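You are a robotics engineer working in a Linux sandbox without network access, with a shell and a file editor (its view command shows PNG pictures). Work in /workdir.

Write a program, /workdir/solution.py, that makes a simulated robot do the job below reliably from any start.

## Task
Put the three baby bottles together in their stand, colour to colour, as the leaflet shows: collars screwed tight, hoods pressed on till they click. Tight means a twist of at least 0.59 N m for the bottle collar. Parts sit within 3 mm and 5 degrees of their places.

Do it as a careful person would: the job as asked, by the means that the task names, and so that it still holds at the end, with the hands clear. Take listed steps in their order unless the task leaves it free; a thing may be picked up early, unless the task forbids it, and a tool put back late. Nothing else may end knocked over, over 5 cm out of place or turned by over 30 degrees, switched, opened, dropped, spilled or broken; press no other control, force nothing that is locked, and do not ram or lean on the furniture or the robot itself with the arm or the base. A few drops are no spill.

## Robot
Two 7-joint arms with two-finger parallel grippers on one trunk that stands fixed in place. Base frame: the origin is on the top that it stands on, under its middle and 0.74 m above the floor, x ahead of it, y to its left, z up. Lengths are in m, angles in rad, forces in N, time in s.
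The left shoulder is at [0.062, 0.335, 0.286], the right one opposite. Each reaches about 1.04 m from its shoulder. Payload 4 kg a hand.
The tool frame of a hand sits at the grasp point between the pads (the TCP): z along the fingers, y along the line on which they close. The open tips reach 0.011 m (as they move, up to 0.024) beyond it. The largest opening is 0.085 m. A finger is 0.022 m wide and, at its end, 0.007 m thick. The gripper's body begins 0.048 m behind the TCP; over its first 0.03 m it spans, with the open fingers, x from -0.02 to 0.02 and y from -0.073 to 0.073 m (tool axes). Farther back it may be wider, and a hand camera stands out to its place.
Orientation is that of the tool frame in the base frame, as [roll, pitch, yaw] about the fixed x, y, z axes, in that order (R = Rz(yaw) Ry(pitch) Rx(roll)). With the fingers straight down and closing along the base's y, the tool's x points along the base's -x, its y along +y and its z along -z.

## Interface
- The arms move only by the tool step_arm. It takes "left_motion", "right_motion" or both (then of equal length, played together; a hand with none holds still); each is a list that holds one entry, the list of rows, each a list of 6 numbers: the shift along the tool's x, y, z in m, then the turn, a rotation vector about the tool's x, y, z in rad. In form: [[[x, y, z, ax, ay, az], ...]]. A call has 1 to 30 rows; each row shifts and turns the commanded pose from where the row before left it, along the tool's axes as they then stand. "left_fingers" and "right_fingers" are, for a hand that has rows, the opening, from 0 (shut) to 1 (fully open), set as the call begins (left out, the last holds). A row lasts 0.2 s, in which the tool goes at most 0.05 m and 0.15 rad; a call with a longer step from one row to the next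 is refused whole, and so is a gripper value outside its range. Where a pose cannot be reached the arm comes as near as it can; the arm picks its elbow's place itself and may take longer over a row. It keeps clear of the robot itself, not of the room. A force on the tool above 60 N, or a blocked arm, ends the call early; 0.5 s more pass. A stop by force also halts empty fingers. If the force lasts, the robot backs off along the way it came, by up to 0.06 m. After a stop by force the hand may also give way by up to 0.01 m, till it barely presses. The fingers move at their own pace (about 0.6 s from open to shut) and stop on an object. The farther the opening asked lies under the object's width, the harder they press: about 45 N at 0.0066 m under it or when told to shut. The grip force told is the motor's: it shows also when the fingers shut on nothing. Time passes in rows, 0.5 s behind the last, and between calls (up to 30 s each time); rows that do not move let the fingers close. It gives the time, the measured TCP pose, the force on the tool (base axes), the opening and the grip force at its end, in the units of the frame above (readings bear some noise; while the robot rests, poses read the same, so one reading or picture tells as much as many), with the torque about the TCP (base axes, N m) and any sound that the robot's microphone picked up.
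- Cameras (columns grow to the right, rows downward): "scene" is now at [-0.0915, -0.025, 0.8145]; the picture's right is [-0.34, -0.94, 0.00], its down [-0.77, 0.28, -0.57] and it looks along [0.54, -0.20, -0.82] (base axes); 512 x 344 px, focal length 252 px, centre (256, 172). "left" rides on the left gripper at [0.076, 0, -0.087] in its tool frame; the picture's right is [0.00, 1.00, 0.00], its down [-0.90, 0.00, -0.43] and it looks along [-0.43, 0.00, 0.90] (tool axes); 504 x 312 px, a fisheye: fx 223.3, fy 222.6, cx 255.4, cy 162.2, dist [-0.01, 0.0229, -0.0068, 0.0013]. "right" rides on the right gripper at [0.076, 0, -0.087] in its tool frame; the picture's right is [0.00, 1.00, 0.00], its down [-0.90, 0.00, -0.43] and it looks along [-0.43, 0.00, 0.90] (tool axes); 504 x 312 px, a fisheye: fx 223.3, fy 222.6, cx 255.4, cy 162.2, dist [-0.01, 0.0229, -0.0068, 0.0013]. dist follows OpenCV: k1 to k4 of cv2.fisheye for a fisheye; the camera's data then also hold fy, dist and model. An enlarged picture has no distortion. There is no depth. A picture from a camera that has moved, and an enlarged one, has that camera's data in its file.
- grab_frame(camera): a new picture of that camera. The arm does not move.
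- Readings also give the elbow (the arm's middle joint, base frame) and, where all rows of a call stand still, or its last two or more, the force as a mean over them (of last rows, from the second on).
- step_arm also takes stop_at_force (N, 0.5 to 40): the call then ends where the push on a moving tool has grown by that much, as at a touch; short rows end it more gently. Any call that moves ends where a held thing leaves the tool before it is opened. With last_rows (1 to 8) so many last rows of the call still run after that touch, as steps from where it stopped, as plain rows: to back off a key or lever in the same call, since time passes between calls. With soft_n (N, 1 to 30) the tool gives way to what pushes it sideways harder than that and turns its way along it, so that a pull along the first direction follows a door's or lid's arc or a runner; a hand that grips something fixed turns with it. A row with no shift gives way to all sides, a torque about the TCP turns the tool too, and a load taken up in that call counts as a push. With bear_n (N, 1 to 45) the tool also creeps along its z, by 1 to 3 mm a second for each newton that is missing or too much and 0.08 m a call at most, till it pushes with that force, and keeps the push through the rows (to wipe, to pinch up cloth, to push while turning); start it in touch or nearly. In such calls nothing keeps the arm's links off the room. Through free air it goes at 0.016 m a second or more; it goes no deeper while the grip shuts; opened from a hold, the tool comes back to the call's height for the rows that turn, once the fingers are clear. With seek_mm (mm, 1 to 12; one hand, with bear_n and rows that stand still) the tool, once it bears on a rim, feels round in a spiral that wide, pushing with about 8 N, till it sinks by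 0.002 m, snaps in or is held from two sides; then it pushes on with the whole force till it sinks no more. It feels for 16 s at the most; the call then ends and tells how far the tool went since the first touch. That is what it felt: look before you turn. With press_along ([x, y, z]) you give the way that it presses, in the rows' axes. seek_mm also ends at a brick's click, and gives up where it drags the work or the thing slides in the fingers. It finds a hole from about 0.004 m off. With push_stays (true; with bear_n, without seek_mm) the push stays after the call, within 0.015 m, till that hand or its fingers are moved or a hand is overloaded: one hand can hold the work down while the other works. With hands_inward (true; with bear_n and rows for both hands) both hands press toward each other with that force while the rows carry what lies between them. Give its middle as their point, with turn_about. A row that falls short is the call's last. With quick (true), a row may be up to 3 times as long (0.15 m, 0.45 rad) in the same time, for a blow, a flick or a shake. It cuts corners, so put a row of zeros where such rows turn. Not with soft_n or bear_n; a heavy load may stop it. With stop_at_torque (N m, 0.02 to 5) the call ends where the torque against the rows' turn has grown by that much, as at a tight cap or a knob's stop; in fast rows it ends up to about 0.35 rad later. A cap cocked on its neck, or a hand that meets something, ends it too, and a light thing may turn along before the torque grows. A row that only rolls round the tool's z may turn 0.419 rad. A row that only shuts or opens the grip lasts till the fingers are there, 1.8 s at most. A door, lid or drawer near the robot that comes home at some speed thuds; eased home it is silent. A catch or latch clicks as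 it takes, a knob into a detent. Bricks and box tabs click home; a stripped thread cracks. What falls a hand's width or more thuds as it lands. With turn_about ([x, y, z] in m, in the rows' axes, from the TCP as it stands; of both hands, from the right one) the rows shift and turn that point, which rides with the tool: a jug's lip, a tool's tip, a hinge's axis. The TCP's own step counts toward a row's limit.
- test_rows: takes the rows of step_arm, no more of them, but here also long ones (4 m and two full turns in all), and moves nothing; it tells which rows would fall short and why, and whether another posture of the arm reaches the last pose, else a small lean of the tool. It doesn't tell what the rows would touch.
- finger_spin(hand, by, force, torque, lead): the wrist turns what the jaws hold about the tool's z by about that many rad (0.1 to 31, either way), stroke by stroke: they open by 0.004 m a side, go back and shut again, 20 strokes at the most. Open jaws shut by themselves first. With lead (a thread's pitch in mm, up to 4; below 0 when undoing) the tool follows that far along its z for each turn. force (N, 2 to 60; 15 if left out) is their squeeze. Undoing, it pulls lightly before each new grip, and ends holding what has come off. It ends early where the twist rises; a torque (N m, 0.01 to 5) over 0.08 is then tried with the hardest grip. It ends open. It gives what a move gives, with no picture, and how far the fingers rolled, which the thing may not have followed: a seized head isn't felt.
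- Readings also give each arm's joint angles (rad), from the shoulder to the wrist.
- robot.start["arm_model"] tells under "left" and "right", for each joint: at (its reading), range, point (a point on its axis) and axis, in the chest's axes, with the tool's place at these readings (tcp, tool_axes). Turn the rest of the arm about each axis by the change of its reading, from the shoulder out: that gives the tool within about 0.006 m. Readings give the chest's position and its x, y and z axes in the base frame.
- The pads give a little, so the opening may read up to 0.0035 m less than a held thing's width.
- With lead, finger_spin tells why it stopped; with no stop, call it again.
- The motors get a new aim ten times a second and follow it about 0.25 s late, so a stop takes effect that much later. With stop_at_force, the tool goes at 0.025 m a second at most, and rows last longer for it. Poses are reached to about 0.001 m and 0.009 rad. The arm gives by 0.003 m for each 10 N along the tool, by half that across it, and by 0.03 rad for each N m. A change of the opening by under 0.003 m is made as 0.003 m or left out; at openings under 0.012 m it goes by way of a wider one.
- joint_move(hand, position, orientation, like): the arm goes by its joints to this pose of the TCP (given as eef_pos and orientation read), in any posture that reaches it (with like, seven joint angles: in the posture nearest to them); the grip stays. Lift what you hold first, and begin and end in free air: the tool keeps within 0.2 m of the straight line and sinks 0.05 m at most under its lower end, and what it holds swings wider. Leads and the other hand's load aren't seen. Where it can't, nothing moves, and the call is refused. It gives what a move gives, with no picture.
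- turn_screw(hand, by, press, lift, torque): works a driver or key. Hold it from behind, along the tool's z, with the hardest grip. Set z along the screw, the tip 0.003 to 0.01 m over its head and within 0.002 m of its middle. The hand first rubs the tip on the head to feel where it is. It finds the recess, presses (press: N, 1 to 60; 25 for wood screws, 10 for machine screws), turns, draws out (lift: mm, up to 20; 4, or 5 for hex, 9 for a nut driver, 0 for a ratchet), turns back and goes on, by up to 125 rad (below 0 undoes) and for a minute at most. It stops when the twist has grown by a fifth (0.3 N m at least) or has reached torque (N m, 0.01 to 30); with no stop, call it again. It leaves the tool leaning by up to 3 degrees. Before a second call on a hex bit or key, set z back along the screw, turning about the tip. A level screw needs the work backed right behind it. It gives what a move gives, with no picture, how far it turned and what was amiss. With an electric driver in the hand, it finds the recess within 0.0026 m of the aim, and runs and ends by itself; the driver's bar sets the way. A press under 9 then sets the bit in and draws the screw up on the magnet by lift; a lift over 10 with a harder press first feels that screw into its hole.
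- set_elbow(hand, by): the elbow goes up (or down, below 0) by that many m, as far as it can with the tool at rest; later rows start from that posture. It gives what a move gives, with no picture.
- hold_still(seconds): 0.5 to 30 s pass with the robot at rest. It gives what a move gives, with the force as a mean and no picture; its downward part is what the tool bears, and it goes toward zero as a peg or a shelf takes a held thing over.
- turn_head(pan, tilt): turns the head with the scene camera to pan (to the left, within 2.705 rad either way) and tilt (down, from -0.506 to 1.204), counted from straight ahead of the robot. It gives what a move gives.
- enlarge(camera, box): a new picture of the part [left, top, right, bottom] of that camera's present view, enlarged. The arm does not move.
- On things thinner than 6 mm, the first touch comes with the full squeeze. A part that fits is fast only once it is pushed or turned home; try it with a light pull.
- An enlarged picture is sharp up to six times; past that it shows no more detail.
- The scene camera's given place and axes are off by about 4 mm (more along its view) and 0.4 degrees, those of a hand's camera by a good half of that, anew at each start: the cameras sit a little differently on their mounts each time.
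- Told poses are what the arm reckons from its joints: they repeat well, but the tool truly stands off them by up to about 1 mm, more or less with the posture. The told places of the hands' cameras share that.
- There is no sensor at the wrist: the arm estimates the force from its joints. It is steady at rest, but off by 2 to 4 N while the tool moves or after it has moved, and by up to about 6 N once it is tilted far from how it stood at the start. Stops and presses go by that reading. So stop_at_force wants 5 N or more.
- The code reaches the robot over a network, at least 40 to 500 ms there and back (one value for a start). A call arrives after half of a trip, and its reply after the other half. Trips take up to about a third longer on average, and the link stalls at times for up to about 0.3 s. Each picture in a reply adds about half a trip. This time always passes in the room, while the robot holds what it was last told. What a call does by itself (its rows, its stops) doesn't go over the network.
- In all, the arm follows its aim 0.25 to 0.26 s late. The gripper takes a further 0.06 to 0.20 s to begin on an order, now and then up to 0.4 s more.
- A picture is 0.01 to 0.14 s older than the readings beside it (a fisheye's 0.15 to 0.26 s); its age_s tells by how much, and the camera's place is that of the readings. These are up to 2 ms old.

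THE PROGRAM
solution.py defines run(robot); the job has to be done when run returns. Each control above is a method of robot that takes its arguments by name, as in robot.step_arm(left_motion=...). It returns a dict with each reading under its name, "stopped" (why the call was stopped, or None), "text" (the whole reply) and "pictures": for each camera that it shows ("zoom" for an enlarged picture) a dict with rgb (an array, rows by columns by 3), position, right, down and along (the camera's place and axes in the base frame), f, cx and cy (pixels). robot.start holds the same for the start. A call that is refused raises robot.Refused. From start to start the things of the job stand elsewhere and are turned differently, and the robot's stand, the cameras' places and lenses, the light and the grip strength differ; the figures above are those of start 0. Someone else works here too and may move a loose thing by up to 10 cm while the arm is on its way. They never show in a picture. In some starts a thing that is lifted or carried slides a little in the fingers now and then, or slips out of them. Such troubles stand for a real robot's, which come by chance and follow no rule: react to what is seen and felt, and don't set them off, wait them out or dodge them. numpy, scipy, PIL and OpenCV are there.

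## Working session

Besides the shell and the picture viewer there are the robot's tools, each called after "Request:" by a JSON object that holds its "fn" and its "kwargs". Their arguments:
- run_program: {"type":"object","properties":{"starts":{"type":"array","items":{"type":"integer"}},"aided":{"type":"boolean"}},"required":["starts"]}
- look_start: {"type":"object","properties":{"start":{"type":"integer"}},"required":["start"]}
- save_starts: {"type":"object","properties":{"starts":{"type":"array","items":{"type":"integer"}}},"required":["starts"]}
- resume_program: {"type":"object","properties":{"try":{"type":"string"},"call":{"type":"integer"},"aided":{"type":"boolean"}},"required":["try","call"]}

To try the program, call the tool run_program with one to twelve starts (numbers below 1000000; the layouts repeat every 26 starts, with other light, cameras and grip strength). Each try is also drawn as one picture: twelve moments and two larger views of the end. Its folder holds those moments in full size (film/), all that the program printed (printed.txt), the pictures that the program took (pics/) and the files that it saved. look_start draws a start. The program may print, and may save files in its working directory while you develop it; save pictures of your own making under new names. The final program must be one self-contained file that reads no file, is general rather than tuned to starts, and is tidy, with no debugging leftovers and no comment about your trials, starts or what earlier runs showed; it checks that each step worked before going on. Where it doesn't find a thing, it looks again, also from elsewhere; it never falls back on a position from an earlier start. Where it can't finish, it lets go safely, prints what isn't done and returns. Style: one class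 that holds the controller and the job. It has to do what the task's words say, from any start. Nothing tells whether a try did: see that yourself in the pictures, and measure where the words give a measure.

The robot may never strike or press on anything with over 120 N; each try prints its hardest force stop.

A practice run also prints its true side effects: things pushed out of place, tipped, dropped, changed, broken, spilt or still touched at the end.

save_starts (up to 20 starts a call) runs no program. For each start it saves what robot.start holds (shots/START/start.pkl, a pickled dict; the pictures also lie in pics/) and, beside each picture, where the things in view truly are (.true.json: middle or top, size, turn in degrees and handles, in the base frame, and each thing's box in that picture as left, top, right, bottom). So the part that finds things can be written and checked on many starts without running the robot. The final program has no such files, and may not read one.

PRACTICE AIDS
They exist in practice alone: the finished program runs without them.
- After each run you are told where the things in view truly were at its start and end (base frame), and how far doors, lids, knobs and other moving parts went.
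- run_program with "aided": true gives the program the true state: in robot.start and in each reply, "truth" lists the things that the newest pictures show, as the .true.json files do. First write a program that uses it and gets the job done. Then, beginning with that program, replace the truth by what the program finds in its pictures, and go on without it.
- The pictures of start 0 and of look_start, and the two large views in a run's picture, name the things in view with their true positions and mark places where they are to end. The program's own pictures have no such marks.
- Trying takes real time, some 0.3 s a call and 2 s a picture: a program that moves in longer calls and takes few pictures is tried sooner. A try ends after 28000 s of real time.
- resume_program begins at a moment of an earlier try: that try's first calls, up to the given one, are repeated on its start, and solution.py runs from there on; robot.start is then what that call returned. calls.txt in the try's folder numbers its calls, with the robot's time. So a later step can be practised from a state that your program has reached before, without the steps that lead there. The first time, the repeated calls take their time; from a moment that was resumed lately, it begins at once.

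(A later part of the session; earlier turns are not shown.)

View /workdir/dev/m553.png

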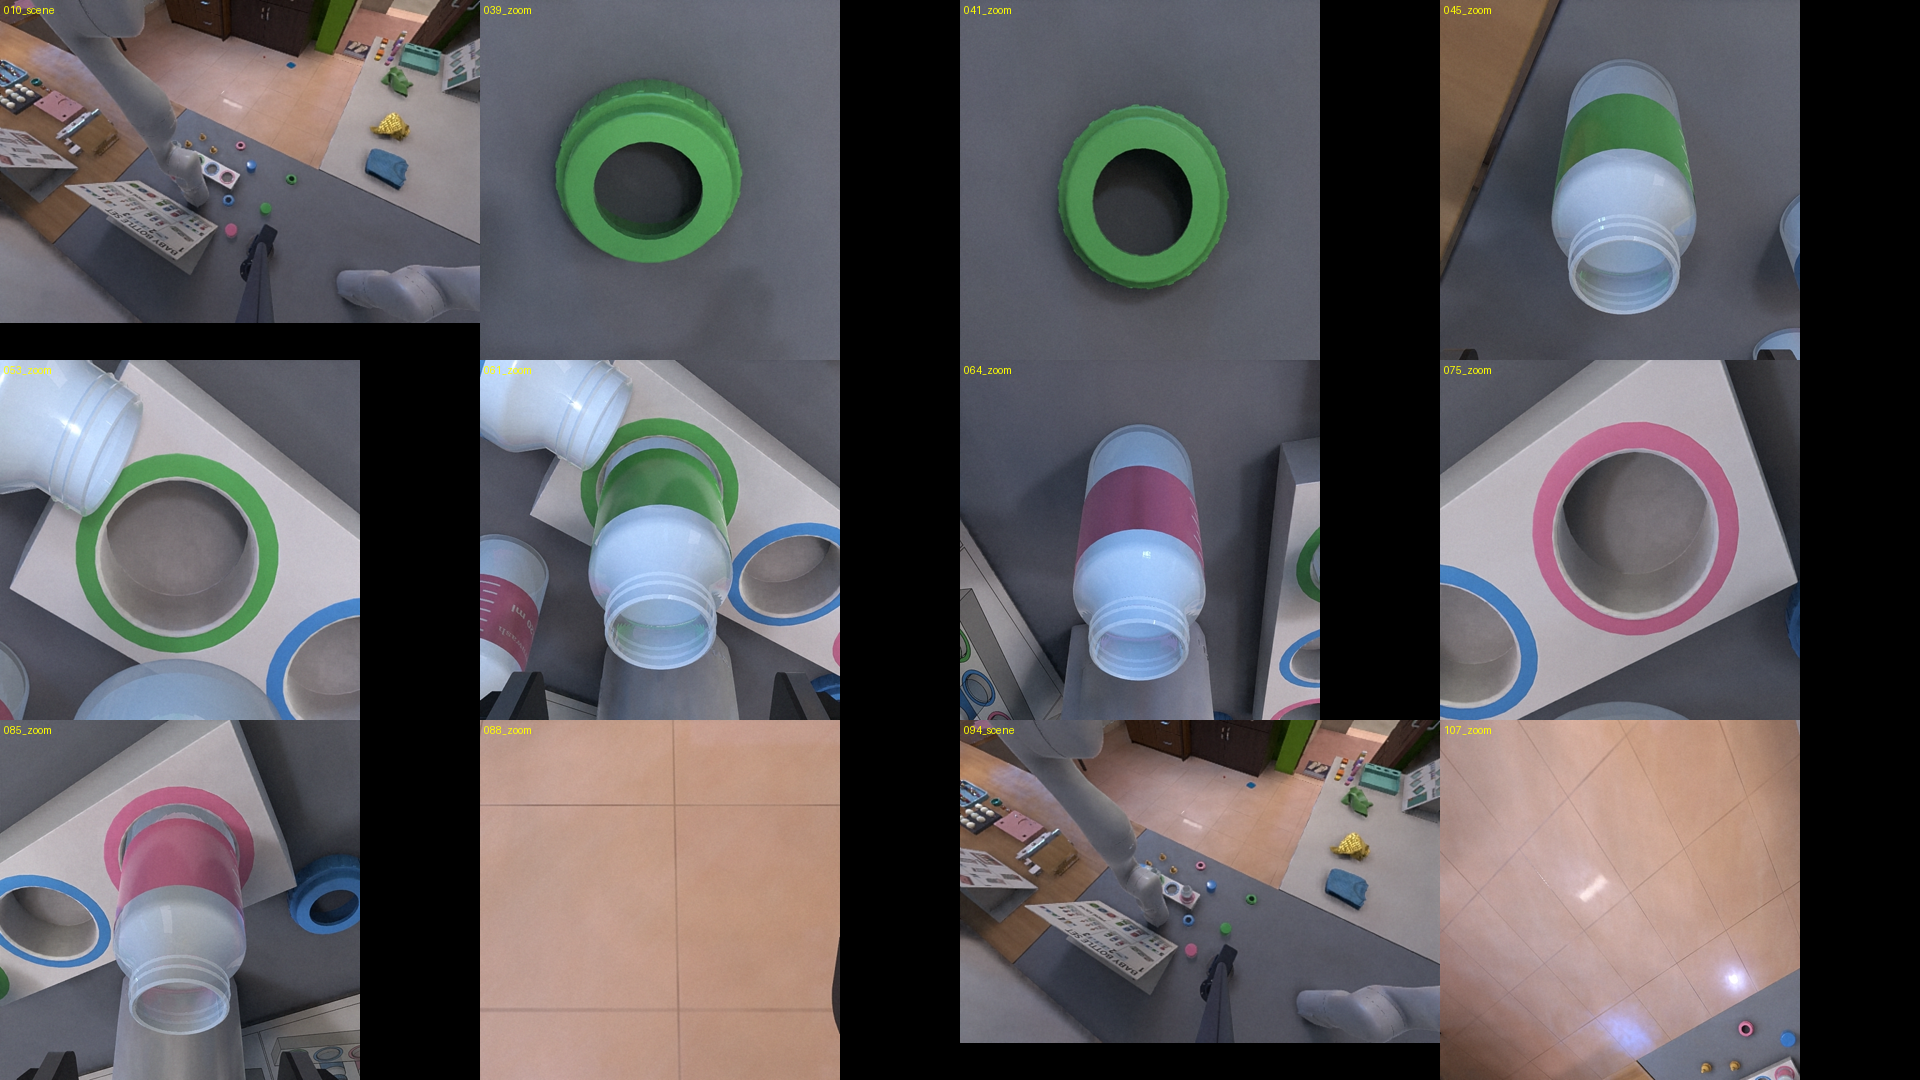

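```bash
cd /workdir; ls runs/048_start553/pics/*.png | sed 's/.*\///' | tr '\n' ' '; echo; sed -n 103,400p runs/048_start553/calls.txt | awk '{printf "%s:%s:%s  ", $1,$2,$4} END{print ""}' | fold -w 200
```

```text
000_left.png 000_right.png 000_scene.png 010_scene.png 011_zoom.png 012_zoom.png 013_zoom.png 014_zoom.png 015_zoom.png 016_zoom.png 017_zoom.png 018_zoom.png 019_zoom.png 023_zoom.png 024_zoom.png 025_zoom.png 026_zoom.png 029_zoom.png 031_zoom.png 034_zoom.png 036_zoom.png 039_zoom.png 041_zoom.png 045_zoom.png 053_zoom.png 061_zoom.png 064_zoom.png 075_zoom.png 085_zoom.png 088_zoom.png 094_scene.png 095_zoom.png 096_zoom.png 097_zoom.png 098_zoom.png 099_zoom.png 100_zoom.png 101_zoom.png 102_zoom.png 103_zoom.png 107_zoom.png 108_zoom.png 109_zoom.png 110_zoom.png 112_zoom.png 113_zoom.png 115_zoom.png 116_zoom.png 118_zoom.png 119_zoom.png 120_zoom.png 122_zoom.png 124_zoom.png 139_zoom.png 145_scene.png 146_zoom.png 147_zoom.png 148_zoom.png 149_zoom.png 150_zoom.png 151_zoom.png 152_zoom.png 153_zoom.png 154_zoom.png 158_zoom.png 159_zoom.png 160_zoom.png 161_zoom.png 163_zoom.png 164_zoom.png 165_zoom.png 167_zoom.png 169_zoom.png 170_zoom.png 171_zoom.png 172_zoom.png 174_zoom.png 175_zoom.png 177_zoom.png 178_zoom.png 180_zoom.png 181_zoom.png 182_zoom.png 183_zoom.png 186_zoom.png 192_scene.png 193_zoom.png 194_zoom.png 195_zoom.png 196_zoom.png 197_zoom.png 198_zoom.png 199_zoom.png 200_zoom.png 201_zoom.png 204_zoom.png 205_zoom.png 207_zoom.png 208_zoom.png 210_zoom.png 211_zoom.png 212_zoom.png 213_zoom.png 215_zoom.png 216_zoom.png 217_zoom.png 219_zoom.png 221_zoom.png 222_zoom.png 223_zoom.png 224_zoom.png 226_zoom.png 227_zoom.png 228_zoom.png 229_zoom.png 232_zoom.png 233_zoom.png 234_zoom.png 235_zoom.png 240_zoom.png 241_zoom.png 243_zoom.png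 244_zoom.png 246_zoom.png 247_zoom.png 248_zoom.png 249_zoom.png 253_scene.png 254_zoom.png 255_zoom.png 256_zoom.png 257_zoom.png 258_zoom.png 259_zoom.png 260_zoom.png 261_zoom.png 262_zoom.png 265_zoom.png 271_scene.png 272_zoom.png 273_zoom.png 274_zoom.png 275_zoom.png 276_zoom.png 277_zoom.png 278_zoom.png 279_zoom.png 280_zoom.png 283_zoom.png 284_zoom.png 285_zoom.png 286_zoom.png 289_zoom.png 290_zoom.png 291_zoom.png 292_zoom.png 294_zoom.png 295_zoom.png 296_zoom.png 297_zoom.png 299_zoom.png 300_zoom.png 301_zoom.png 302_zoom.png 305_zoom.png 306_zoom.png 307_zoom.png 308_zoom.png 310_zoom.png 311_zoom.png 312_zoom.png 313_zoom.png 318_zoom.png 319_zoom.png 320_zoom.png 321_zoom.png 324_zoom.png 325_zoom.png 326_zoom.png 327_zoom.png 329_zoom.png 330_zoom.png 331_zoom.png 332_zoom.png 334_zoom.png 335_zoom.png 336_zoom.png 337_zoom.png 339_zoom.png 340_zoom.png 342_zoom.png 343_zoom.png 345_zoom.png 346_zoom.png 347_zoom.png 348_zoom.png 352_scene.png 353_zoom.png 354_zoom.png 355_zoom.png 356_zoom.png 357_zoom.png 358_zoom.png 359_zoom.png 360_zoom.png 361_zoom.png 363_scene.png 364_zoom.png 365_zoom.png 366_zoom.png 367_zoom.png 368_zoom.png 369_zoom.png 370_zoom.png 371_zoom.png 372_zoom.png 375_zoom.png 377_zoom.png 379_zoom.png 381_zoom.png 384_zoom.png 386_zoom.png 389_zoom.png 394_scene.png 395_zoom.png 396_zoom.png 397_zoom.png 398_zoom.png 399_zoom.png 400_zoom.png 401_zoom.png 402_zoom.png 403_zoom.png 406_zoom.png 407_zoom.png 408_zoom.png 409_zoom.png 411_zoom.png 412_zoom.png 413_zoom.png 414_zoom.png 416_zoom.png 417_zoom.png 419_zoom.png 420_zoom.png 422_zoom.png 423_zoom.png 424_zoom.png 425_zoom.png 427_zoom.png 428_zoom.png 429_zoom.png 430_zoom.png 432_zoom.png 433_zoom.png 434_zoom.png 435_zoom.png 438_zoom.png 443_scene.png 444_zoom.png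 445_zoom.png 446_zoom.png 447_zoom.png 448_zoom.png 449_zoom.png 450_zoom.png 451_zoom.png 452_zoom.png 455_zoom.png 456_zoom.png 457_zoom.png 458_zoom.png 460_zoom.png 461_zoom.png 462_zoom.png 463_zoom.png 465_zoom.png 466_zoom.png 467_zoom.png 468_zoom.png 471_zoom.png 472_zoom.png 473_zoom.png 474_zoom.png 476_zoom.png 477_zoom.png 478_zoom.png 479_zoom.png 484_zoom.png 485_zoom.png 486_zoom.png 487_zoom.png 490_zoom.png 491_zoom.png 492_zoom.png 493_zoom.png 497_scene.png 498_zoom.png 499_zoom.png 500_zoom.png 501_zoom.png 502_zoom.png 503_zoom.png 504_zoom.png 505_zoom.png 506_zoom.png 508_scene.png 509_zoom.png 510_zoom.png 511_zoom.png 512_zoom.png 513_zoom.png 514_zoom.png 515_zoom.png 516_zoom.png 517_zoom.png 520_zoom.png 525_scene.png 526_zoom.png 527_zoom.png 528_zoom.png 529_zoom.png 530_zoom.png 531_zoom.png 532_zoom.png 533_zoom.png 534_zoom.png 537_zoom.png 538_zoom.png 539_zoom.png 540_zoom.png 542_zoom.png 543_zoom.png 544_zoom.png 545_zoom.png 547_zoom.png 548_zoom.png 549_zoom.png 550_zoom.png 552_zoom.png 553_zoom.png 554_zoom.png 555_zoom.png 561_zoom.png 562_zoom.png 563_zoom.png 564_zoom.png 568_scene.png 569_zoom.png 570_zoom.png 571_zoom.png 572_zoom.png 573_zoom.png 574_zoom.png 575_zoom.png 576_zoom.png 577_zoom.png 579_scene.png 580_zoom.png 581_zoom.png 582_zoom.png 583_zoom.png 584_zoom.png 585_zoom.png 586_zoom.png 587_zoom.png 588_zoom.png 591_zoom.png 596_scene.png 597_zoom.png 598_zoom.png 599_zoom.png 600_zoom.png 601_zoom.png 602_zoom.png 603_zoom.png 604_zoom.png 605_zoom.png 608_zoom.png 609_zoom.png 610_zoom.png 611_zoom.png 613_zoom.png 614_zoom.png 615_zoom.png 616_zoom.png 618_zoom.png 619_zoom.png 620_zoom.png 621_zoom.png 626_zoom.png 627_zoom.png 628_zoom.png 630_zoom.png 632_zoom.png 633_zoom.png 634_zoom.png 635_zoom.png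 639_scene.png 640_zoom.png 641_zoom.png 642_zoom.png 643_zoom.png 644_zoom.png 645_zoom.png 646_zoom.png 647_zoom.png 648_zoom.png 650_scene.png 651_zoom.png 652_zoom.png 653_zoom.png 654_zoom.png 655_zoom.png 656_zoom.png 657_zoom.png 658_zoom.png 659_zoom.png 662_zoom.png 
103:166.0:step_arm  104:166.1:enlarge  105:167.9:step_arm  106:171.1:step_arm  107:172.3:step_arm  108:173.5:step_arm  109:175.4:step_arm  110:176.8:step_arm  111:181.8:step_arm  112:184.7:step_arm  1
13:185.9:step_arm  114:187.3:step_arm  115:196.0:step_arm  116:196.1:enlarge  117:198.0:step_arm  118:202.1:step_arm  119:205.4:joint_move  120:206.5:turn_head  121:206.6:grab_frame  122:206.7:enlarge
  123:206.8:enlarge  124:207.0:enlarge  125:207.2:enlarge  126:207.3:enlarge  127:207.4:enlarge  128:207.6:enlarge  129:207.7:enlarge  130:207.9:enlarge  131:217.7:joint_move  132:220.5:step_arm  133:
220.6:enlarge  134:222.2:enlarge  135:223.4:enlarge  136:224.7:enlarge  137:227.6:step_arm  138:227.7:enlarge  139:228.6:enlarge  140:229.3:enlarge  141:229.5:enlarge  142:233.2:step_arm  143:233.3:en
large  144:234.2:enlarge  145:235.6:enlarge  146:237.5:enlarge  147:240.8:step_arm  148:240.9:enlarge  149:241.9:enlarge  150:243.8:enlarge  151:245.0:enlarge  152:248.8:step_arm  153:248.9:enlarge  1
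54:250.1:enlarge  155:251.1:enlarge  156:251.8:enlarge  157:258.5:step_arm  158:258.6:enlarge  159:260.8:step_arm  160:266.2:step_arm  161:271.5:joint_move  162:272.6:turn_head  163:272.7:grab_frame  
164:272.8:enlarge  165:273.0:enlarge  166:273.1:enlarge  167:273.3:enlarge  168:273.4:enlarge  169:273.6:enlarge  170:273.7:enlarge  171:273.9:enlarge  172:274.0:enlarge  173:283.2:joint_move  174:286
.5:step_arm  175:286.6:enlarge  176:287.8:enlarge  177:288.8:enlarge  178:289.8:enlarge  179:293.4:step_arm  180:293.5:enlarge  181:293.7:enlarge  182:294.5:enlarge  183:294.7:enlarge  184:300.1:step_
arm  185:300.2:enlarge  186:302.1:enlarge  187:303.5:enlarge  188:305.0:enlarge  189:308.2:step_arm  190:308.3:enlarge  191:309.6:enlarge  192:310.2:enlarge  193:311.0:enlarge  194:313.4:step_arm  195
:313.5:enlarge  196:314.5:enlarge  197:315.9:enlarge  198:316.9:enlarge  199:320.2:step_arm  200:320.2:enlarge  201:321.2:enlarge  202:322.8:enlarge  203:323.2:enlarge  204:327.5:step_arm  205:330.9:j
oint_move  206:334.2:joint_move  207:336.3:step_arm  208:336.4:enlarge  209:338.6:enlarge  210:339.8:enlarge  211:342.3:enlarge  212:345.8:step_arm  213:345.9:enlarge  214:347.4:enlarge  215:348.7:enl
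arge  216:348.9:enlarge  217:350.9:step_arm  218:354.1:joint_move  219:355.8:turn_head  220:355.8:grab_frame  221:356.0:enlarge  222:356.1:enlarge  223:356.3:enlarge  224:356.4:enlarge  225:356.6:enla
rge  226:356.7:enlarge  227:356.9:enlarge  228:357.0:enlarge  229:357.2:enlarge  230:368.8:joint_move  231:373.5:step_arm  232:373.6:enlarge  233:375.4:step_arm  234:379.8:step_arm  235:383.1:joint_mo
ve  236:384.7:turn_head  237:384.8:grab_frame  238:385.0:enlarge  239:385.1:enlarge  240:385.2:enlarge  241:385.4:enlarge  242:385.6:enlarge  243:385.7:enlarge  244:385.8:enlarge  245:386.0:enlarge  2
46:386.1:enlarge  247:395.4:joint_move  248:397.8:step_arm  249:397.9:enlarge  250:399.2:enlarge  251:400.6:enlarge  252:401.7:enlarge  253:405.7:step_arm  254:405.8:enlarge  255:407.2:enlarge  256:40
8.5:enlarge  257:408.7:enlarge  258:411.9:step_arm  259:412.0:enlarge  260:413.4:enlarge  261:414.6:enlarge  262:415.6:enlarge  263:418.5:step_arm  264:418.6:enlarge  265:420.5:enlarge  266:421.0:enla
rge  267:421.8:enlarge  268:427.6:step_arm  269:427.6:enlarge  270:428.9:enlarge  271:429.9:enlarge  272:430.4:enlarge  273:433.3:step_arm  274:433.4:enlarge  275:433.6:enlarge  276:434.4:enlarge  277
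:434.6:enlarge  278:440.1:step_arm  279:443.3:joint_move  280:446.6:joint_move  281:448.3:step_arm  282:448.4:enlarge  283:449.6:enlarge  284:449.9:enlarge  285:450.6:enlarge  286:452.8:step_arm  287:
452.9:enlarge  288:453.4:enlarge  289:454.4:enlarge  290:457.0:enlarge  291:460.7:step_arm  292:460.8:enlarge  293:462.6:enlarge  294:463.1:enlarge  295:463.6:enlarge  296:465.8:step_arm  297:465.9:en
large  298:468.1:enlarge  299:469.4:enlarge  300:471.0:enlarge  301:473.8:step_arm  302:473.9:enlarge  303:475.5:enlarge  304:476.7:enlarge  305:476.9:enlarge  306:479.5:step_arm  307:479.6:enlarge  3
08:481.5:enlarge  309:482.8:enlarge  310:485.2:enlarge  311:487.9:step_arm  312:491.1:joint_move  313:492.8:turn_head  314:492.9:grab_frame  315:493.1:enlarge  316:493.2:enlarge  317:493.4:enlarge  31
8:493.5:enlarge  319:493.6:enlarge  320:493.8:enlarge  321:493.9:enlarge  322:494.1:enlarge  323:494.2:enlarge  324:502.1:turn_head  325:502.2:grab_frame  326:502.4:enlarge  327:502.5:enlarge  328:502
.7:enlarge  329:502.8:enlarge  330:503.0:enlarge  331:503.1:enlarge  332:503.3:enlarge  333:503.4:enlarge  334:503.6:enlarge  335:512.6:joint_move  336:516.6:step_arm  337:516.7:enlarge  338:518.3:ste
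p_arm  339:518.4:enlarge  340:523.0:step_arm  341:523.1:enlarge  342:525.4:step_arm  343:525.5:enlarge  344:529.3:step_arm  345:529.4:enlarge  346:531.0:step_arm  347:531.1:enlarge  348:537.9:step_arm
  349:539.9:step_arm  350:540.0:enlarge  351:541.7:step_arm  352:545.5:step_arm  353:548.7:joint_move  354:550.4:turn_head  355:550.4:grab_frame  356:550.6:enlarge  357:550.7:enlarge  358:550.9:enlarg
e  359:551.0:enlarge  360:551.2:enlarge  361:551.3:enlarge  362:551.5:enlarge  363:551.6:enlarge  364:551.8:enlarge  365:561.7:joint_move  366:564.5:step_arm  367:564.6:enlarge  368:566.2:enlarge  369
:568.1:enlarge  370:569.3:enlarge  371:572.3:step_arm  372:572.4:enlarge  373:573.1:enlarge  374:574.3:enlarge  375:574.5:enlarge  376:577.8:step_arm  377:577.9:enlarge  378:579.8:enlarge  379:581.6:e
nlarge  380:583.1:enlarge  381:587.1:step_arm  382:587.2:enlarge  383:589.3:enlarge  384:590.3:enlarge  385:590.8:enlarge  386:595.5:step_arm  387:595.6:enlarge  388:597.6:enlarge  389:598.5:enlarge  
390:599.0:enlarge  391:601.6:step_arm  392:601.7:enlarge  393:602.7:enlarge  394:605.0:enlarge  395:605.4:enlarge  396:612.2:step_arm  397:612.4:enlarge  398:614.4:step_arm  399:619.9:step_arm  400:62
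3.1:joint_move  
```

```bash
cd /workdir; sed -n 1,420p job.py
```

```text
"""Puts three baby bottles together in their stand: bottles, teats, collars, hoods."""
from collections import namedtuple
from itertools import combinations_with_replacement, product
from types import SimpleNamespace as Thing

import cv2
import numpy as np
from scipy.spatial import ConvexHull
from scipy.spatial.transform import Rotation

UP = np.array([0., 0., 1.])
HANDS = ('left', 'right')
COLOURS = ('pink', 'blue', 'green')
KINDS = ('bottle', 'teat', 'collar', 'hood')

# Colours as (magenta against green, warm against cold), counted from grey. The light mostly changes the warmth.
GREY = np.array([.04, -.11])
TINTS = {'pink': (.30, .25), 'blue': (-.08, -.62), 'green': (-.44, .02), 'amber': (-.12, .56)}

# Round things as (radius, height) outlines. The dome is what shows of a teat above its collar; the crown is a hood's top.
OUTLINES = {
    'bottle': [(.023, 0), (.025, .003), (.025, .082), (.017, .095), (.017, .109)],
    'teat': [(.0125, 0), (.0125, .006), (.017, .006), (.017, .008), (.0125, .008), (.012, .016), (.009, .023),
             (.005, .027), (.0055, .034), (.003, .041)],
    'collar': [(.0235, 0), (.0235, .011), (.0208, .011), (.0208, .0165)],
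    'hood': [(.023, 0), (.023, .040), (.020, .044)],
    'ring': [(.0336, 0), (.0336, 0)],
    'crown': [(.02, 0), (.02, 0)]}
OUTLINES['dome'] = [(.0122, .011)] + OUTLINES['teat'][5:]
BORES = {'collar': [(.0131, .0165), (.0183, 0)], 'ring': [(.0273, 0), (.05, 0)]}
BAND = (.036, .075)
# The circles that show as sharp edges to a camera on the side of a part's top, and on the side of its foot.
NECK = [(.017, .109), (.0155, .109), (.0255, .076)]
EDGES = {'bottle': (NECK, NECK), 'teat': ([(.017, .008)], [(.017, .006)]),
         'collar': ([(.0235, .011), (.0208, .0165), (.0131, .0165)], [(.0235, 0), (.0183, 0)]),
         'hood': ([(.0227, .0414), (.0239, 0)], [(.0233, 0), (.0214, 0), (.0205, .0425)])}
CLEAR = {'bottle': .5, 'hood': .3}  # parts that let light through are fitted by edges at least this sharp
LYING = {'bottle': np.pi / 2, 'teat': 1.97, 'collar': np.pi / 2, 'hood': np.pi / 2}  # the lean of a part on its side
# How far off a part may be let go and still settle: on its foot, and on its side.
SETTLING = {'bottle': (.27, .5), 'teat': (.5, .5), 'collar': (.8, .1), 'hood': (.5, .5)}
COLUMNS = {'bottle': [(.025, .088), (.018, .109)], 'teat': [(.017, .008), (.0125, .024), (.006, .041)],
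           'collar': [(.0235, .017)], 'hood': [(.023, .044)]}
SEATS = {'ring': .034, 'bottle': .006, 'teat': .109, 'collar': .103, 'hood': .114}
RESTS = {**SEATS, 'collar': .109, 'hood': .119}  # before they are screwed down or pressed home
STAND = (.25, .08, .034)
PITCH = .081
THREAD = .0035 / (2 * np.pi)
SHEET = (.42, .134, .265)  # the leaflet's width, how far it leans back, and its height
CIRCLE = np.array([[np.cos(a), np.sin(a)] for a in np.linspace(0, 2 * np.pi, 40, endpoint=False)])

# How parts are held: the fingertips' height over the foot, the width there, the openings around it and on it, and how far
# from its foot a fallen part is pinched. In tight places also: the hand's turn from a lying part's axis, the pads' shift
# off its middle, how far the hand may brush other things, and how far the width may be off.
Grip = namedtuple('Grip', 'tips width around shut fallen turn shift brush slack', defaults=(0., 0., .002, .005))
GRIPS = {'bottle': Grip(.050, .050, .068, .040, .056), 'teat': Grip(.0115, .024, .042, .014, .009),
         'collar': Grip(.0017, .047, .062, .030, .008), 'hood': Grip(.016, .044, .062, .040, .022),
         'crown': Grip(0., 0., 0., 0., 0.)}
UPPER_ARM, FOREARM, HAND = .4208, .3143, .310
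READY = [0, 0, 1.35, 0, 1.75, 0]
PARKED = [0, 0, .35, 0, 1.9, 0]
TILTS = np.radians([-30, -20, -10, 0, 8, 16, 24, 32, 40])
WIDE_TILTS = np.radians(np.arange(-45, 61, 5))
ROLLS = np.linspace(-2.8, 2.8, 41)
CRAMPED = 15  # the cost of a pose that has no margin in reach or clearance
CERTAIN = 2.  # the score of a part that was seen from close by
STILL = [0.] * 6


# ---------------------------------------------------------------- geometry

def unit(v):
    return v / (np.linalg.norm(v, axis=-1, keepdims=True) + 1e-12)


def wrap(angle):
    return (angle + np.pi) % (2 * np.pi) - np.pi


def level(angle):
    return np.stack([np.cos(angle), np.sin(angle), 0 * angle], -1)


def turned(vector):
    return Rotation.from_rotvec(vector).as_matrix()


def frames(yaw, tilt):
    """Tool axes, as columns, with the camera's side toward yaw and the fingers tilted that way from straight down."""
    yaw, tilt = np.broadcast_arrays(yaw, tilt)
    c, s = np.cos(tilt)[..., None], np.sin(tilt)[..., None]
    return np.stack([level(yaw) * c + UP * s, level(yaw - np.pi / 2), level(yaw) * s - UP * c], -1)


def tip_reach(opening):
    return .011 + .0545 * (np.sqrt(1 - ((opening / 2 - .0048) / .0572) ** 2) - .752)


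def grip_point(part, yaw, tilt):
    """Where the TCP is when the pads' ends hold a part."""
    grip, corner = part.grip, .006 * np.cos(tilt) + .011 * abs(np.sin(tilt))
    pinch = part.foot + part.axis * (grip.tips + .006 if upright(part) else grip.fallen)
    lift = corner - .006 if upright(part) else np.maximum(rims(part)[..., 2].min() + corner + .002 - pinch[2], 0)
    pads = pinch + UP * np.asarray(lift)[..., None] + grip.shift * level(yaw)
    return pads - frames(yaw, tilt)[..., 2] * (tip_reach(grip.width) - .006)


def narrow_grips(part):
    """The holds that need least room: around the body, a lying part's also by its ends, a teat's also by its nipple."""
    usual, lying, length = GRIPS[part.kind], abs(part.axis[2]) < .9, height(part.kind)
    grips = [usual._replace(width=.034) if lying and part.kind == 'teat' else usual]
    if lying and part.kind != 'bottle':
        grips.append(usual._replace(width=length + .002, fallen=length / 2, turn=np.pi / 2))
    grips = [grip._replace(shift=shift) for grip in grips for shift in (0, .007, -.007)]
    if part.kind == 'teat':
        grips.append(usual._replace(tips=.025, width=.012, fallen=.034))
    return [grip._replace(around=grip.width + .008, shut=max(grip.width - .014, 0), brush=.007, slack=.008)
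            for grip in grips]


def screw_point(foot, yaw, tilt):
    """Where the TCP is when the pads cover the whole rim of a collar on its bottle."""
    return grip_point(solid('collar', None, foot - UP * (.0047 + .011 * abs(np.sin(tilt)))), yaw, tilt)


def hand_balls(opening):
    """The hand as balls (x, y, z, radius) in the tool frame."""
    a, tip, knuckle = opening / 2, tip_reach(opening), .029 + .31 * opening
    half = [(x, a + .0035, tip - z, .004) for x in (-.007, .007) for z in (.004, .016)]
    half += [(0, a + .006, tip - .024, .01), (0, a + .017, tip - .046, .013), (0, knuckle, -.05, .018),
             (0, knuckle, -.075, .018), (.06, .033, -.155, .024)]
    middle = [(0, 0, -.072, .024), (0, 0, -.115, .044), (0, 0, -.16, .046), (.083, 0, -.097, .027), (.06, 0, -.155, .024),
              (-.045, 0, -.11, .03), (0, 0, -.21, .05), (0, 0, -.26, .05), (0, 0, -HAND, .055)]
    return np.array(half + [(x, -y, z, r) for x, y, z, r in half] + middle)


def finger_blocks(opening):
    """The corners of blocks, in the tool frame, that cover the fingers and the palm."""
    a, tip = opening / 2, tip_reach(opening)
    blocks = [np.array(list(product((-.022, .022), (-.075, .075), (-.046, -.08))))]
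    for side in (-1, 1):
        blocks.append(np.array(list(product((-.0122, .0122), (side * (a - .001), side * (a + .016)),
                                            (tip + .0012, tip - .04)))))
        blocks.append(np.array([(x, side * y, z) for x in (-.021, .021) for y, z in
                                ((a + .002, tip - .035), (a + .034, tip - .035), (.075, -.06), (.005, -.06))]))
    return blocks


def to_segment(points, a, b):
    share = np.clip(((points - a) * (b - a)).sum(-1) / ((b - a) ** 2).sum(-1), 0, 1)
    return np.linalg.norm(points - a - share[..., None] * (b - a), axis=-1)


def outside(*gaps):
    """The distance to a solid, from the distances to its faces."""
    gaps = np.array(np.broadcast_arrays(*gaps))
    return np.linalg.norm(np.maximum(gaps, 0), axis=0) + np.minimum(gaps.max(0), 0)


def solid(kind, colour, foot, axis=UP, grip=None):
    return Thing(kind=kind, colour='amber' if kind in ('teat', 'dome') else colour, foot=np.array(foot, float), axis=axis,
                 grip=grip or GRIPS.get(kind))


def height(kind):
    return OUTLINES[kind][-1][1]


def upright(thing):
    return thing.axis[2] > .9


def heading_of(thing):
    return np.arctan2(thing.axis[1], thing.axis[0])


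def middle_of(thing):
    return thing.foot + thing.axis * height(thing.kind) / 2


def apart(one, other):
    """How far two things' middles are from each other, seen from above."""
    return np.linalg.norm((middle_of(one) - middle_of(other))[:2])


def columns(thing):
    """Upright cylinders (x, y, radius, top) that cover a part."""
    if upright(thing):
        return [(*thing.foot[:2], r, thing.foot[2] + z) for r, z in COLUMNS[thing.kind]]
    radius, top = COLUMNS[thing.kind][0][0], rims(thing)[..., 2].max()
    return [(*(thing.foot + thing.axis * share * height(thing.kind))[:2], radius, top) for share in (.15, .5, .85)]


def resting(kind, colour, spot, lean=0., heading=0.):
    """A part with its middle over a spot that it rests on, its top leaning toward a heading."""
    axis = UP * np.cos(lean) + level(heading) * np.sin(lean)
    rise = max(r * np.sin(lean) - z * axis[2] for r, z in OUTLINES[kind])
    return solid(kind, colour, spot - axis * [1, 1, 0] * height(kind) / 2 + rise * UP, axis)


def circles(outline, foot, axis):
    a = unit(np.cross(axis, [1., 0, 0] if abs(axis[0]) < .9 else [0, 1., 0]))
    r, h = np.array(outline, float).T
    return foot + h[:, None, None] * axis + r[:, None, None] * (CIRCLE @ np.array([a, np.cross(axis, a)]))


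def rims(thing):
    return circles(OUTLINES[thing.kind], thing.foot, thing.axis)


def grid(*spans):
    return np.stack(np.meshgrid(*spans), -1).reshape(-1, len(spans))


def sheet_points(poses, across, upward):
    """Points of leaflets whose lower edges have their middles at (x, y, yaw); 0 to 1 spans the sheet."""
    x, y, yaw = (poses[..., i, None] for i in range(3))
    u, v = (across - .5) * SHEET[0], upward * SHEET[1]
    return np.stack([x + u * np.cos(yaw) - v * np.sin(yaw), y + u * np.sin(yaw) + v * np.cos(yaw),
                     upward * SHEET[2] + 0 * x], -1)


# ---------------------------------------------------------------- pictures

def bend(view, angle):
    return angle * (1 + sum(k * angle ** (2 * i + 2) for i, k in enumerate(view['dist'])))


def project(view, points):
    v = (points - view['position']) @ np.array([view['right'], view['down'], view['along']]).T
    if view.get('model') == 'fisheye':
        r = np.hypot(v[..., 0], v[..., 1]) + 1e-9
        scale = bend(view, np.minimum(np.arctan2(r, v[..., 2]), 1.6)) / r
    else:
        scale = 1 / np.maximum(v[..., 2], .01)
    return v[..., :2] * scale[..., None] * [view['f'], view.get('fy', view['f'])] + [view['cx'], view['cy']]


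def on_level(view, pixel, z):
    """The point at height z that a pixel shows."""
    xy = (np.asarray(pixel) - [view['cx'], view['cy']]) / [view['f'], view.get('fy', view['f'])]
    if view.get('model') == 'fisheye':
        angles = np.linspace(0, 1.5, 200)
        xy = unit(xy) * np.tan(np.interp(np.linalg.norm(xy), bend(view, angles), angles))
    ray = xy[0] * view['right'] + xy[1] * view['down'] + view['along']
    return view['position'] + ray * (z - view['position'][2]) / min(ray[2], -1e-3)


def sample(view, image, points):
    """An image's values at these points, and which of them are in the picture."""
    u, v = np.moveaxis(np.round(project(view, points)).astype(int), -1, 0)
    inside = (u >= 0) & (v >= 0) & (u < image.shape[1]) & (v < image.shape[0])
    return image[np.clip(v, 0, image.shape[0] - 1), np.clip(u, 0, image.shape[1] - 1)] * inside, inside


def tint(view, colour):
    """How strongly, from 0 to 1, each pixel shows this colour."""
    if 'chroma' not in view:
        rgb = cv2.GaussianBlur(view['rgb'].astype(np.float32), (0, 0), .6)
        r, g, b = np.moveaxis(np.log(rgb + 8), -1, 0)
        chroma = np.stack([(r + b - 2 * g) / 6 ** .5, (r - b) / 2 ** .5], -1) - GREY
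        greyish = chroma[(abs(chroma - [0, -.06]) < [.08, .24]).all(-1) & (rgb.max(-1) > 30)]
        view['chroma'] = chroma - np.median(np.vstack([greyish, np.zeros((2000, 2))]), axis=0)
        view['light'] = rgb.max(-1)
    if colour not in view:
        stretch = [1, .35 if colour in ('pink', 'green') else 1]
        a, b = np.multiply(TINTS[colour], stretch)
        along, across = np.moveaxis(view['chroma'] * stretch @ np.array([[a, -b], [b, a]]) / (a * a + b * b), -1, 0)
        along = along - 1.5 * np.maximum(abs(across) - .25 * along, 0)
        cast = np.clip(np.percentile(np.append(along[along < .45], 0), 80), 0, .25)
        share = np.clip((along - cast - .13) / .45, 0, 1).astype(np.float32)
        beside = cv2.dilate(view['light'] * share, np.ones((5, 5)))
        view[colour] = share * np.clip(3 * view['light'] / (beside + 1) - 1, 0, 1)
    return view[colour]


def paint(canvas, pixels, value):
    hull = cv2.convexHull(np.round(np.clip(pixels.reshape(-1, 2), -1e4, 1e4) * 64).astype(np.int32))
    cv2.fillConvexPoly(canvas, hull, value, cv2.LINE_AA, 6)


def silhouette(canvas, to_canvas, eye, things, colour):
    """Draws where these things, the farthest first, show the colour."""
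    for thing in sorted(things, key=lambda t: t.kind == 'dome'):
        def fill(outline, value):
            edges = to_canvas(circles(outline, thing.foot, thing.axis))
            for i in range(max(len(edges) - 1, 1)):
                paint(canvas, edges[i:i + 2], value)
        outline, value = OUTLINES[thing.kind], 255 * (thing.colour == colour)
        if thing.kind == 'bottle':
            low, high = [(.025, z) for z in BAND]
            viewer = (eye - thing.foot) @ thing.axis
            fill([(.025, STAND[2] - SEATS['bottle']), low], 0)
            fill([low, high], value)
            if not BAND[0] < viewer < BAND[1]:
                fill([high] + outline[2:] if viewer > BAND[1] else outline[:2] + [low], 0)
        else:
            fill(outline, value)
            if thing.kind in BORES:
                bores = to_canvas(circles(BORES[thing.kind], thing.foot, thing.axis))
                area, gap = cv2.intersectConvexConvex(*np.float32(bores))
                if area > 0:
                    paint(canvas, gap, 0)
    return canvas.astype(np.float32) / 255


def match(view, colour, model, start, hidden=(), size=128, blurs=(5., 2.5, 1.2)):
    """Fits the things that model(x) lists to a picture; x holds lengths. Hidden blocks count for nothing.

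    The score is the overlap between the drawn and the seen colour, from 0 to 1."""
    x = np.array(start, float)
    corners = np.concatenate([project(view, rims(t)).reshape(-1, 2) for t in model(x) if t.colour == colour])
    span = np.ptp(corners, axis=0).max()
    scale = size / (1.5 * span + 4)
    shift = size / 2 - scale * (corners.min(0) + corners.max(0)) / 2
    warp = np.c_[np.eye(2) * scale, shift + scale / 2]
    source = tint(view, colour)
    seen = cv2.warpAffine(cv2.GaussianBlur(source, (0, 0), .4 / scale) if scale < .7 else source, warp, (size, size))
    free = cv2.warpAffine(np.full(source.shape, 255, np.uint8), warp, (size, size))

    def to_canvas(points):
        return project(view, points) * scale + shift

    def draw(x):
        return silhouette(np.zeros((size, size), np.uint8), to_canvas, view['position'], model(x), colour)

    def smooth(image, blur):
        return cv2.GaussianBlur(image * free, (0, 0), blur)

    for block in hidden:
        paint(free, to_canvas(block), 0)
    free = (free > 250).astype(np.float32)
    step = .05 / size
    for blur in blurs:
        soft = np.hypot(blur, .7 * scale)
        reach = cv2.getStructuringElement(cv2.MORPH_ELLIPSE, (int(size * .08 + 1.5 * soft) * 2 + 1,) * 2)
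        near = cv2.dilate(draw(x), reach) > .5
        target = smooth(seen, blur)[near]
        for _ in range(5):
            slopes = [smooth(draw(x + d) - draw(x - d), soft)[near] / 2 for d in step * np.eye(len(x))]
            system = np.column_stack(slopes + [smooth(draw(x), soft)[near]])
            normal = system.T @ system + 1e-3 * np.eye(len(x) + 1)
            *move, gain = np.linalg.solve(normal, system.T @ target)
            move = np.clip(step * np.array(move) / max(gain, .15), -.008, .008)
            x += move
            if abs(move).max() < .1 * step:
                break
    whole = draw(x)
    _, blobs = cv2.connectedComponents((seen * free > .3).astype(np.uint8))
    near |= np.isin(blobs, blobs[(whole > .5) & (blobs > 0)])
    drawn = smooth(whole, soft)[near] * np.clip(gain, .35 if model(x)[-1].kind == 'ring' else .85, 1)
    target = smooth(seen, blur)[near]
    return Thing(x=x, things=model(x), score=np.minimum(drawn, target).sum() / (np.maximum(drawn, target).sum() + 1e-6),
                 shown=(whole * free).sum() / (whole.sum() + 1e-6), pixels=span)


def trace(view, thing, ways, hidden):
    """Shifts a part a little, along two ways, onto the picture's edges; also gives how sharp these are, from 0 to 1."""
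    blur = .00025 * view['f'] / np.linalg.norm(thing.foot - view['position'])
    planes = cv2.split(cv2.GaussianBlur(np.log(view['rgb'].astype(np.float32) + 20), (0, 0), blur))
    free = np.ones(planes[0].shape, np.uint8)
    for block in hidden:
        paint(free, project(view, block), 0)
    edges = EDGES[thing.kind][int((view['position'] - middle_of(thing)) @ thing.axis < 0)]
    sides = np.array([circles([(r + d, z) for r, z in edges], thing.foot, thing.axis).reshape(-1, 3)
                      for d in (-.0004, .0004)])
    shift = np.zeros(3)
    for step in (.0004, .0001):
        shifts = shift + step * grid(range(-12, 13), range(-12, 13)) @ ways
        points = sides[:, None] + shifts[:, None]
        contrast = np.linalg.norm([np.subtract(*sample(view, plane, points)[0]) for plane in planes], axis=0)
        shown = sample(view, free, points)[0].all(0)
        sharpness = (np.tanh(contrast / .2) * shown).sum(1) / (shown.sum(1) + 5)
        shift = shifts[sharpness.argmax()]
    return solid(thing.kind, thing.colour, thing.foot + shift, thing.axis), sharpness.max()


def tipped_fits(view, kind, colour, spot, hidden, size):
    """Fits of a part that is upside down at a spot, and of one that lies there, headed one way and the other."""
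    def lying(x):
        return [resting(kind, colour, [*x[:2], spot[2]], LYING[kind], x[2] / .02)]

    rough = max((match(view, colour, lying, [*spot[:2], .02 * a], hidden, 40, (2., 1.2)) for a in np.arange(8) * np.pi / 4),
                key=lambda f: f.score)
    fits = [match(view, colour, lying, rough.x + [0, 0, .02 * a], hidden, size, (2.5, 1.2)) for a in (0, np.pi)]
    if kind in ('collar', 'hood'):
        fits.append(match(view, colour, lambda x: [resting(kind, colour, [*x, spot[2]], np.pi)], spot[:2], hidden, size))
    return fits


def sightings(view, wanted, fallen=(), hidden=()):
    """The stand's rings and the wanted parts that a picture shows, each with a score. Fallen ones may lie any way up."""
    middles = {'bottle': .052, 'teat': .012, 'collar': .012, 'hood': .024, 'ring': SEATS['ring']}
    found = []
    for colour in TINTS:
        kinds = [kind for kind in KINDS if (kind, colour) in wanted] + ['ring'] * (colour in COLOURS)
        _, _, boxes, centres = cv2.connectedComponentsWithStats((tint(view, colour) > .3).astype(np.uint8))
        for box, centre in zip(boxes[1:], centres[1:]):
            spot = on_level(view, centre, .03)
            width = max(box[2:4]) / np.ptp(project(view, circles([(.005, 0)], spot, UP))[0], axis=0).max() * .01
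            if not kinds or box[4] < 12 or not .02 < width < .13 or np.hypot(*spot[:2]) > 1.3:
                continue
            fits = []
            for kind in kinds:
                start = on_level(view, centre, middles[kind])[:2]
                if kind == 'bottle':
                    start += .012 * unit(start - view['position'][:2])
                z = SEATS['ring'] * (kind == 'ring')
                fits.append(match(view, colour, lambda x: [solid(kind, colour, [*x, z])], start, hidden, 48, (1.2,)))
                if (kind, colour) in fallen and fits[-1].shown > .4:
                    for fit in tipped_fits(view, kind, colour, on_level(view, centre, .018) * [1, 1, 0], hidden, 48):
                        fit.score -= .05
                        fits.append(fit)
            fit = max(fits, key=lambda f: f.score * (f.shown > .6))
            if fit.score > .5 and fit.shown > .6:
                thing = fit.things[0]
                thing.score = fit.score - .3 * (1 - fit.shown) - 1.5 / fit.pixels
                found.append(thing)
    return found
```

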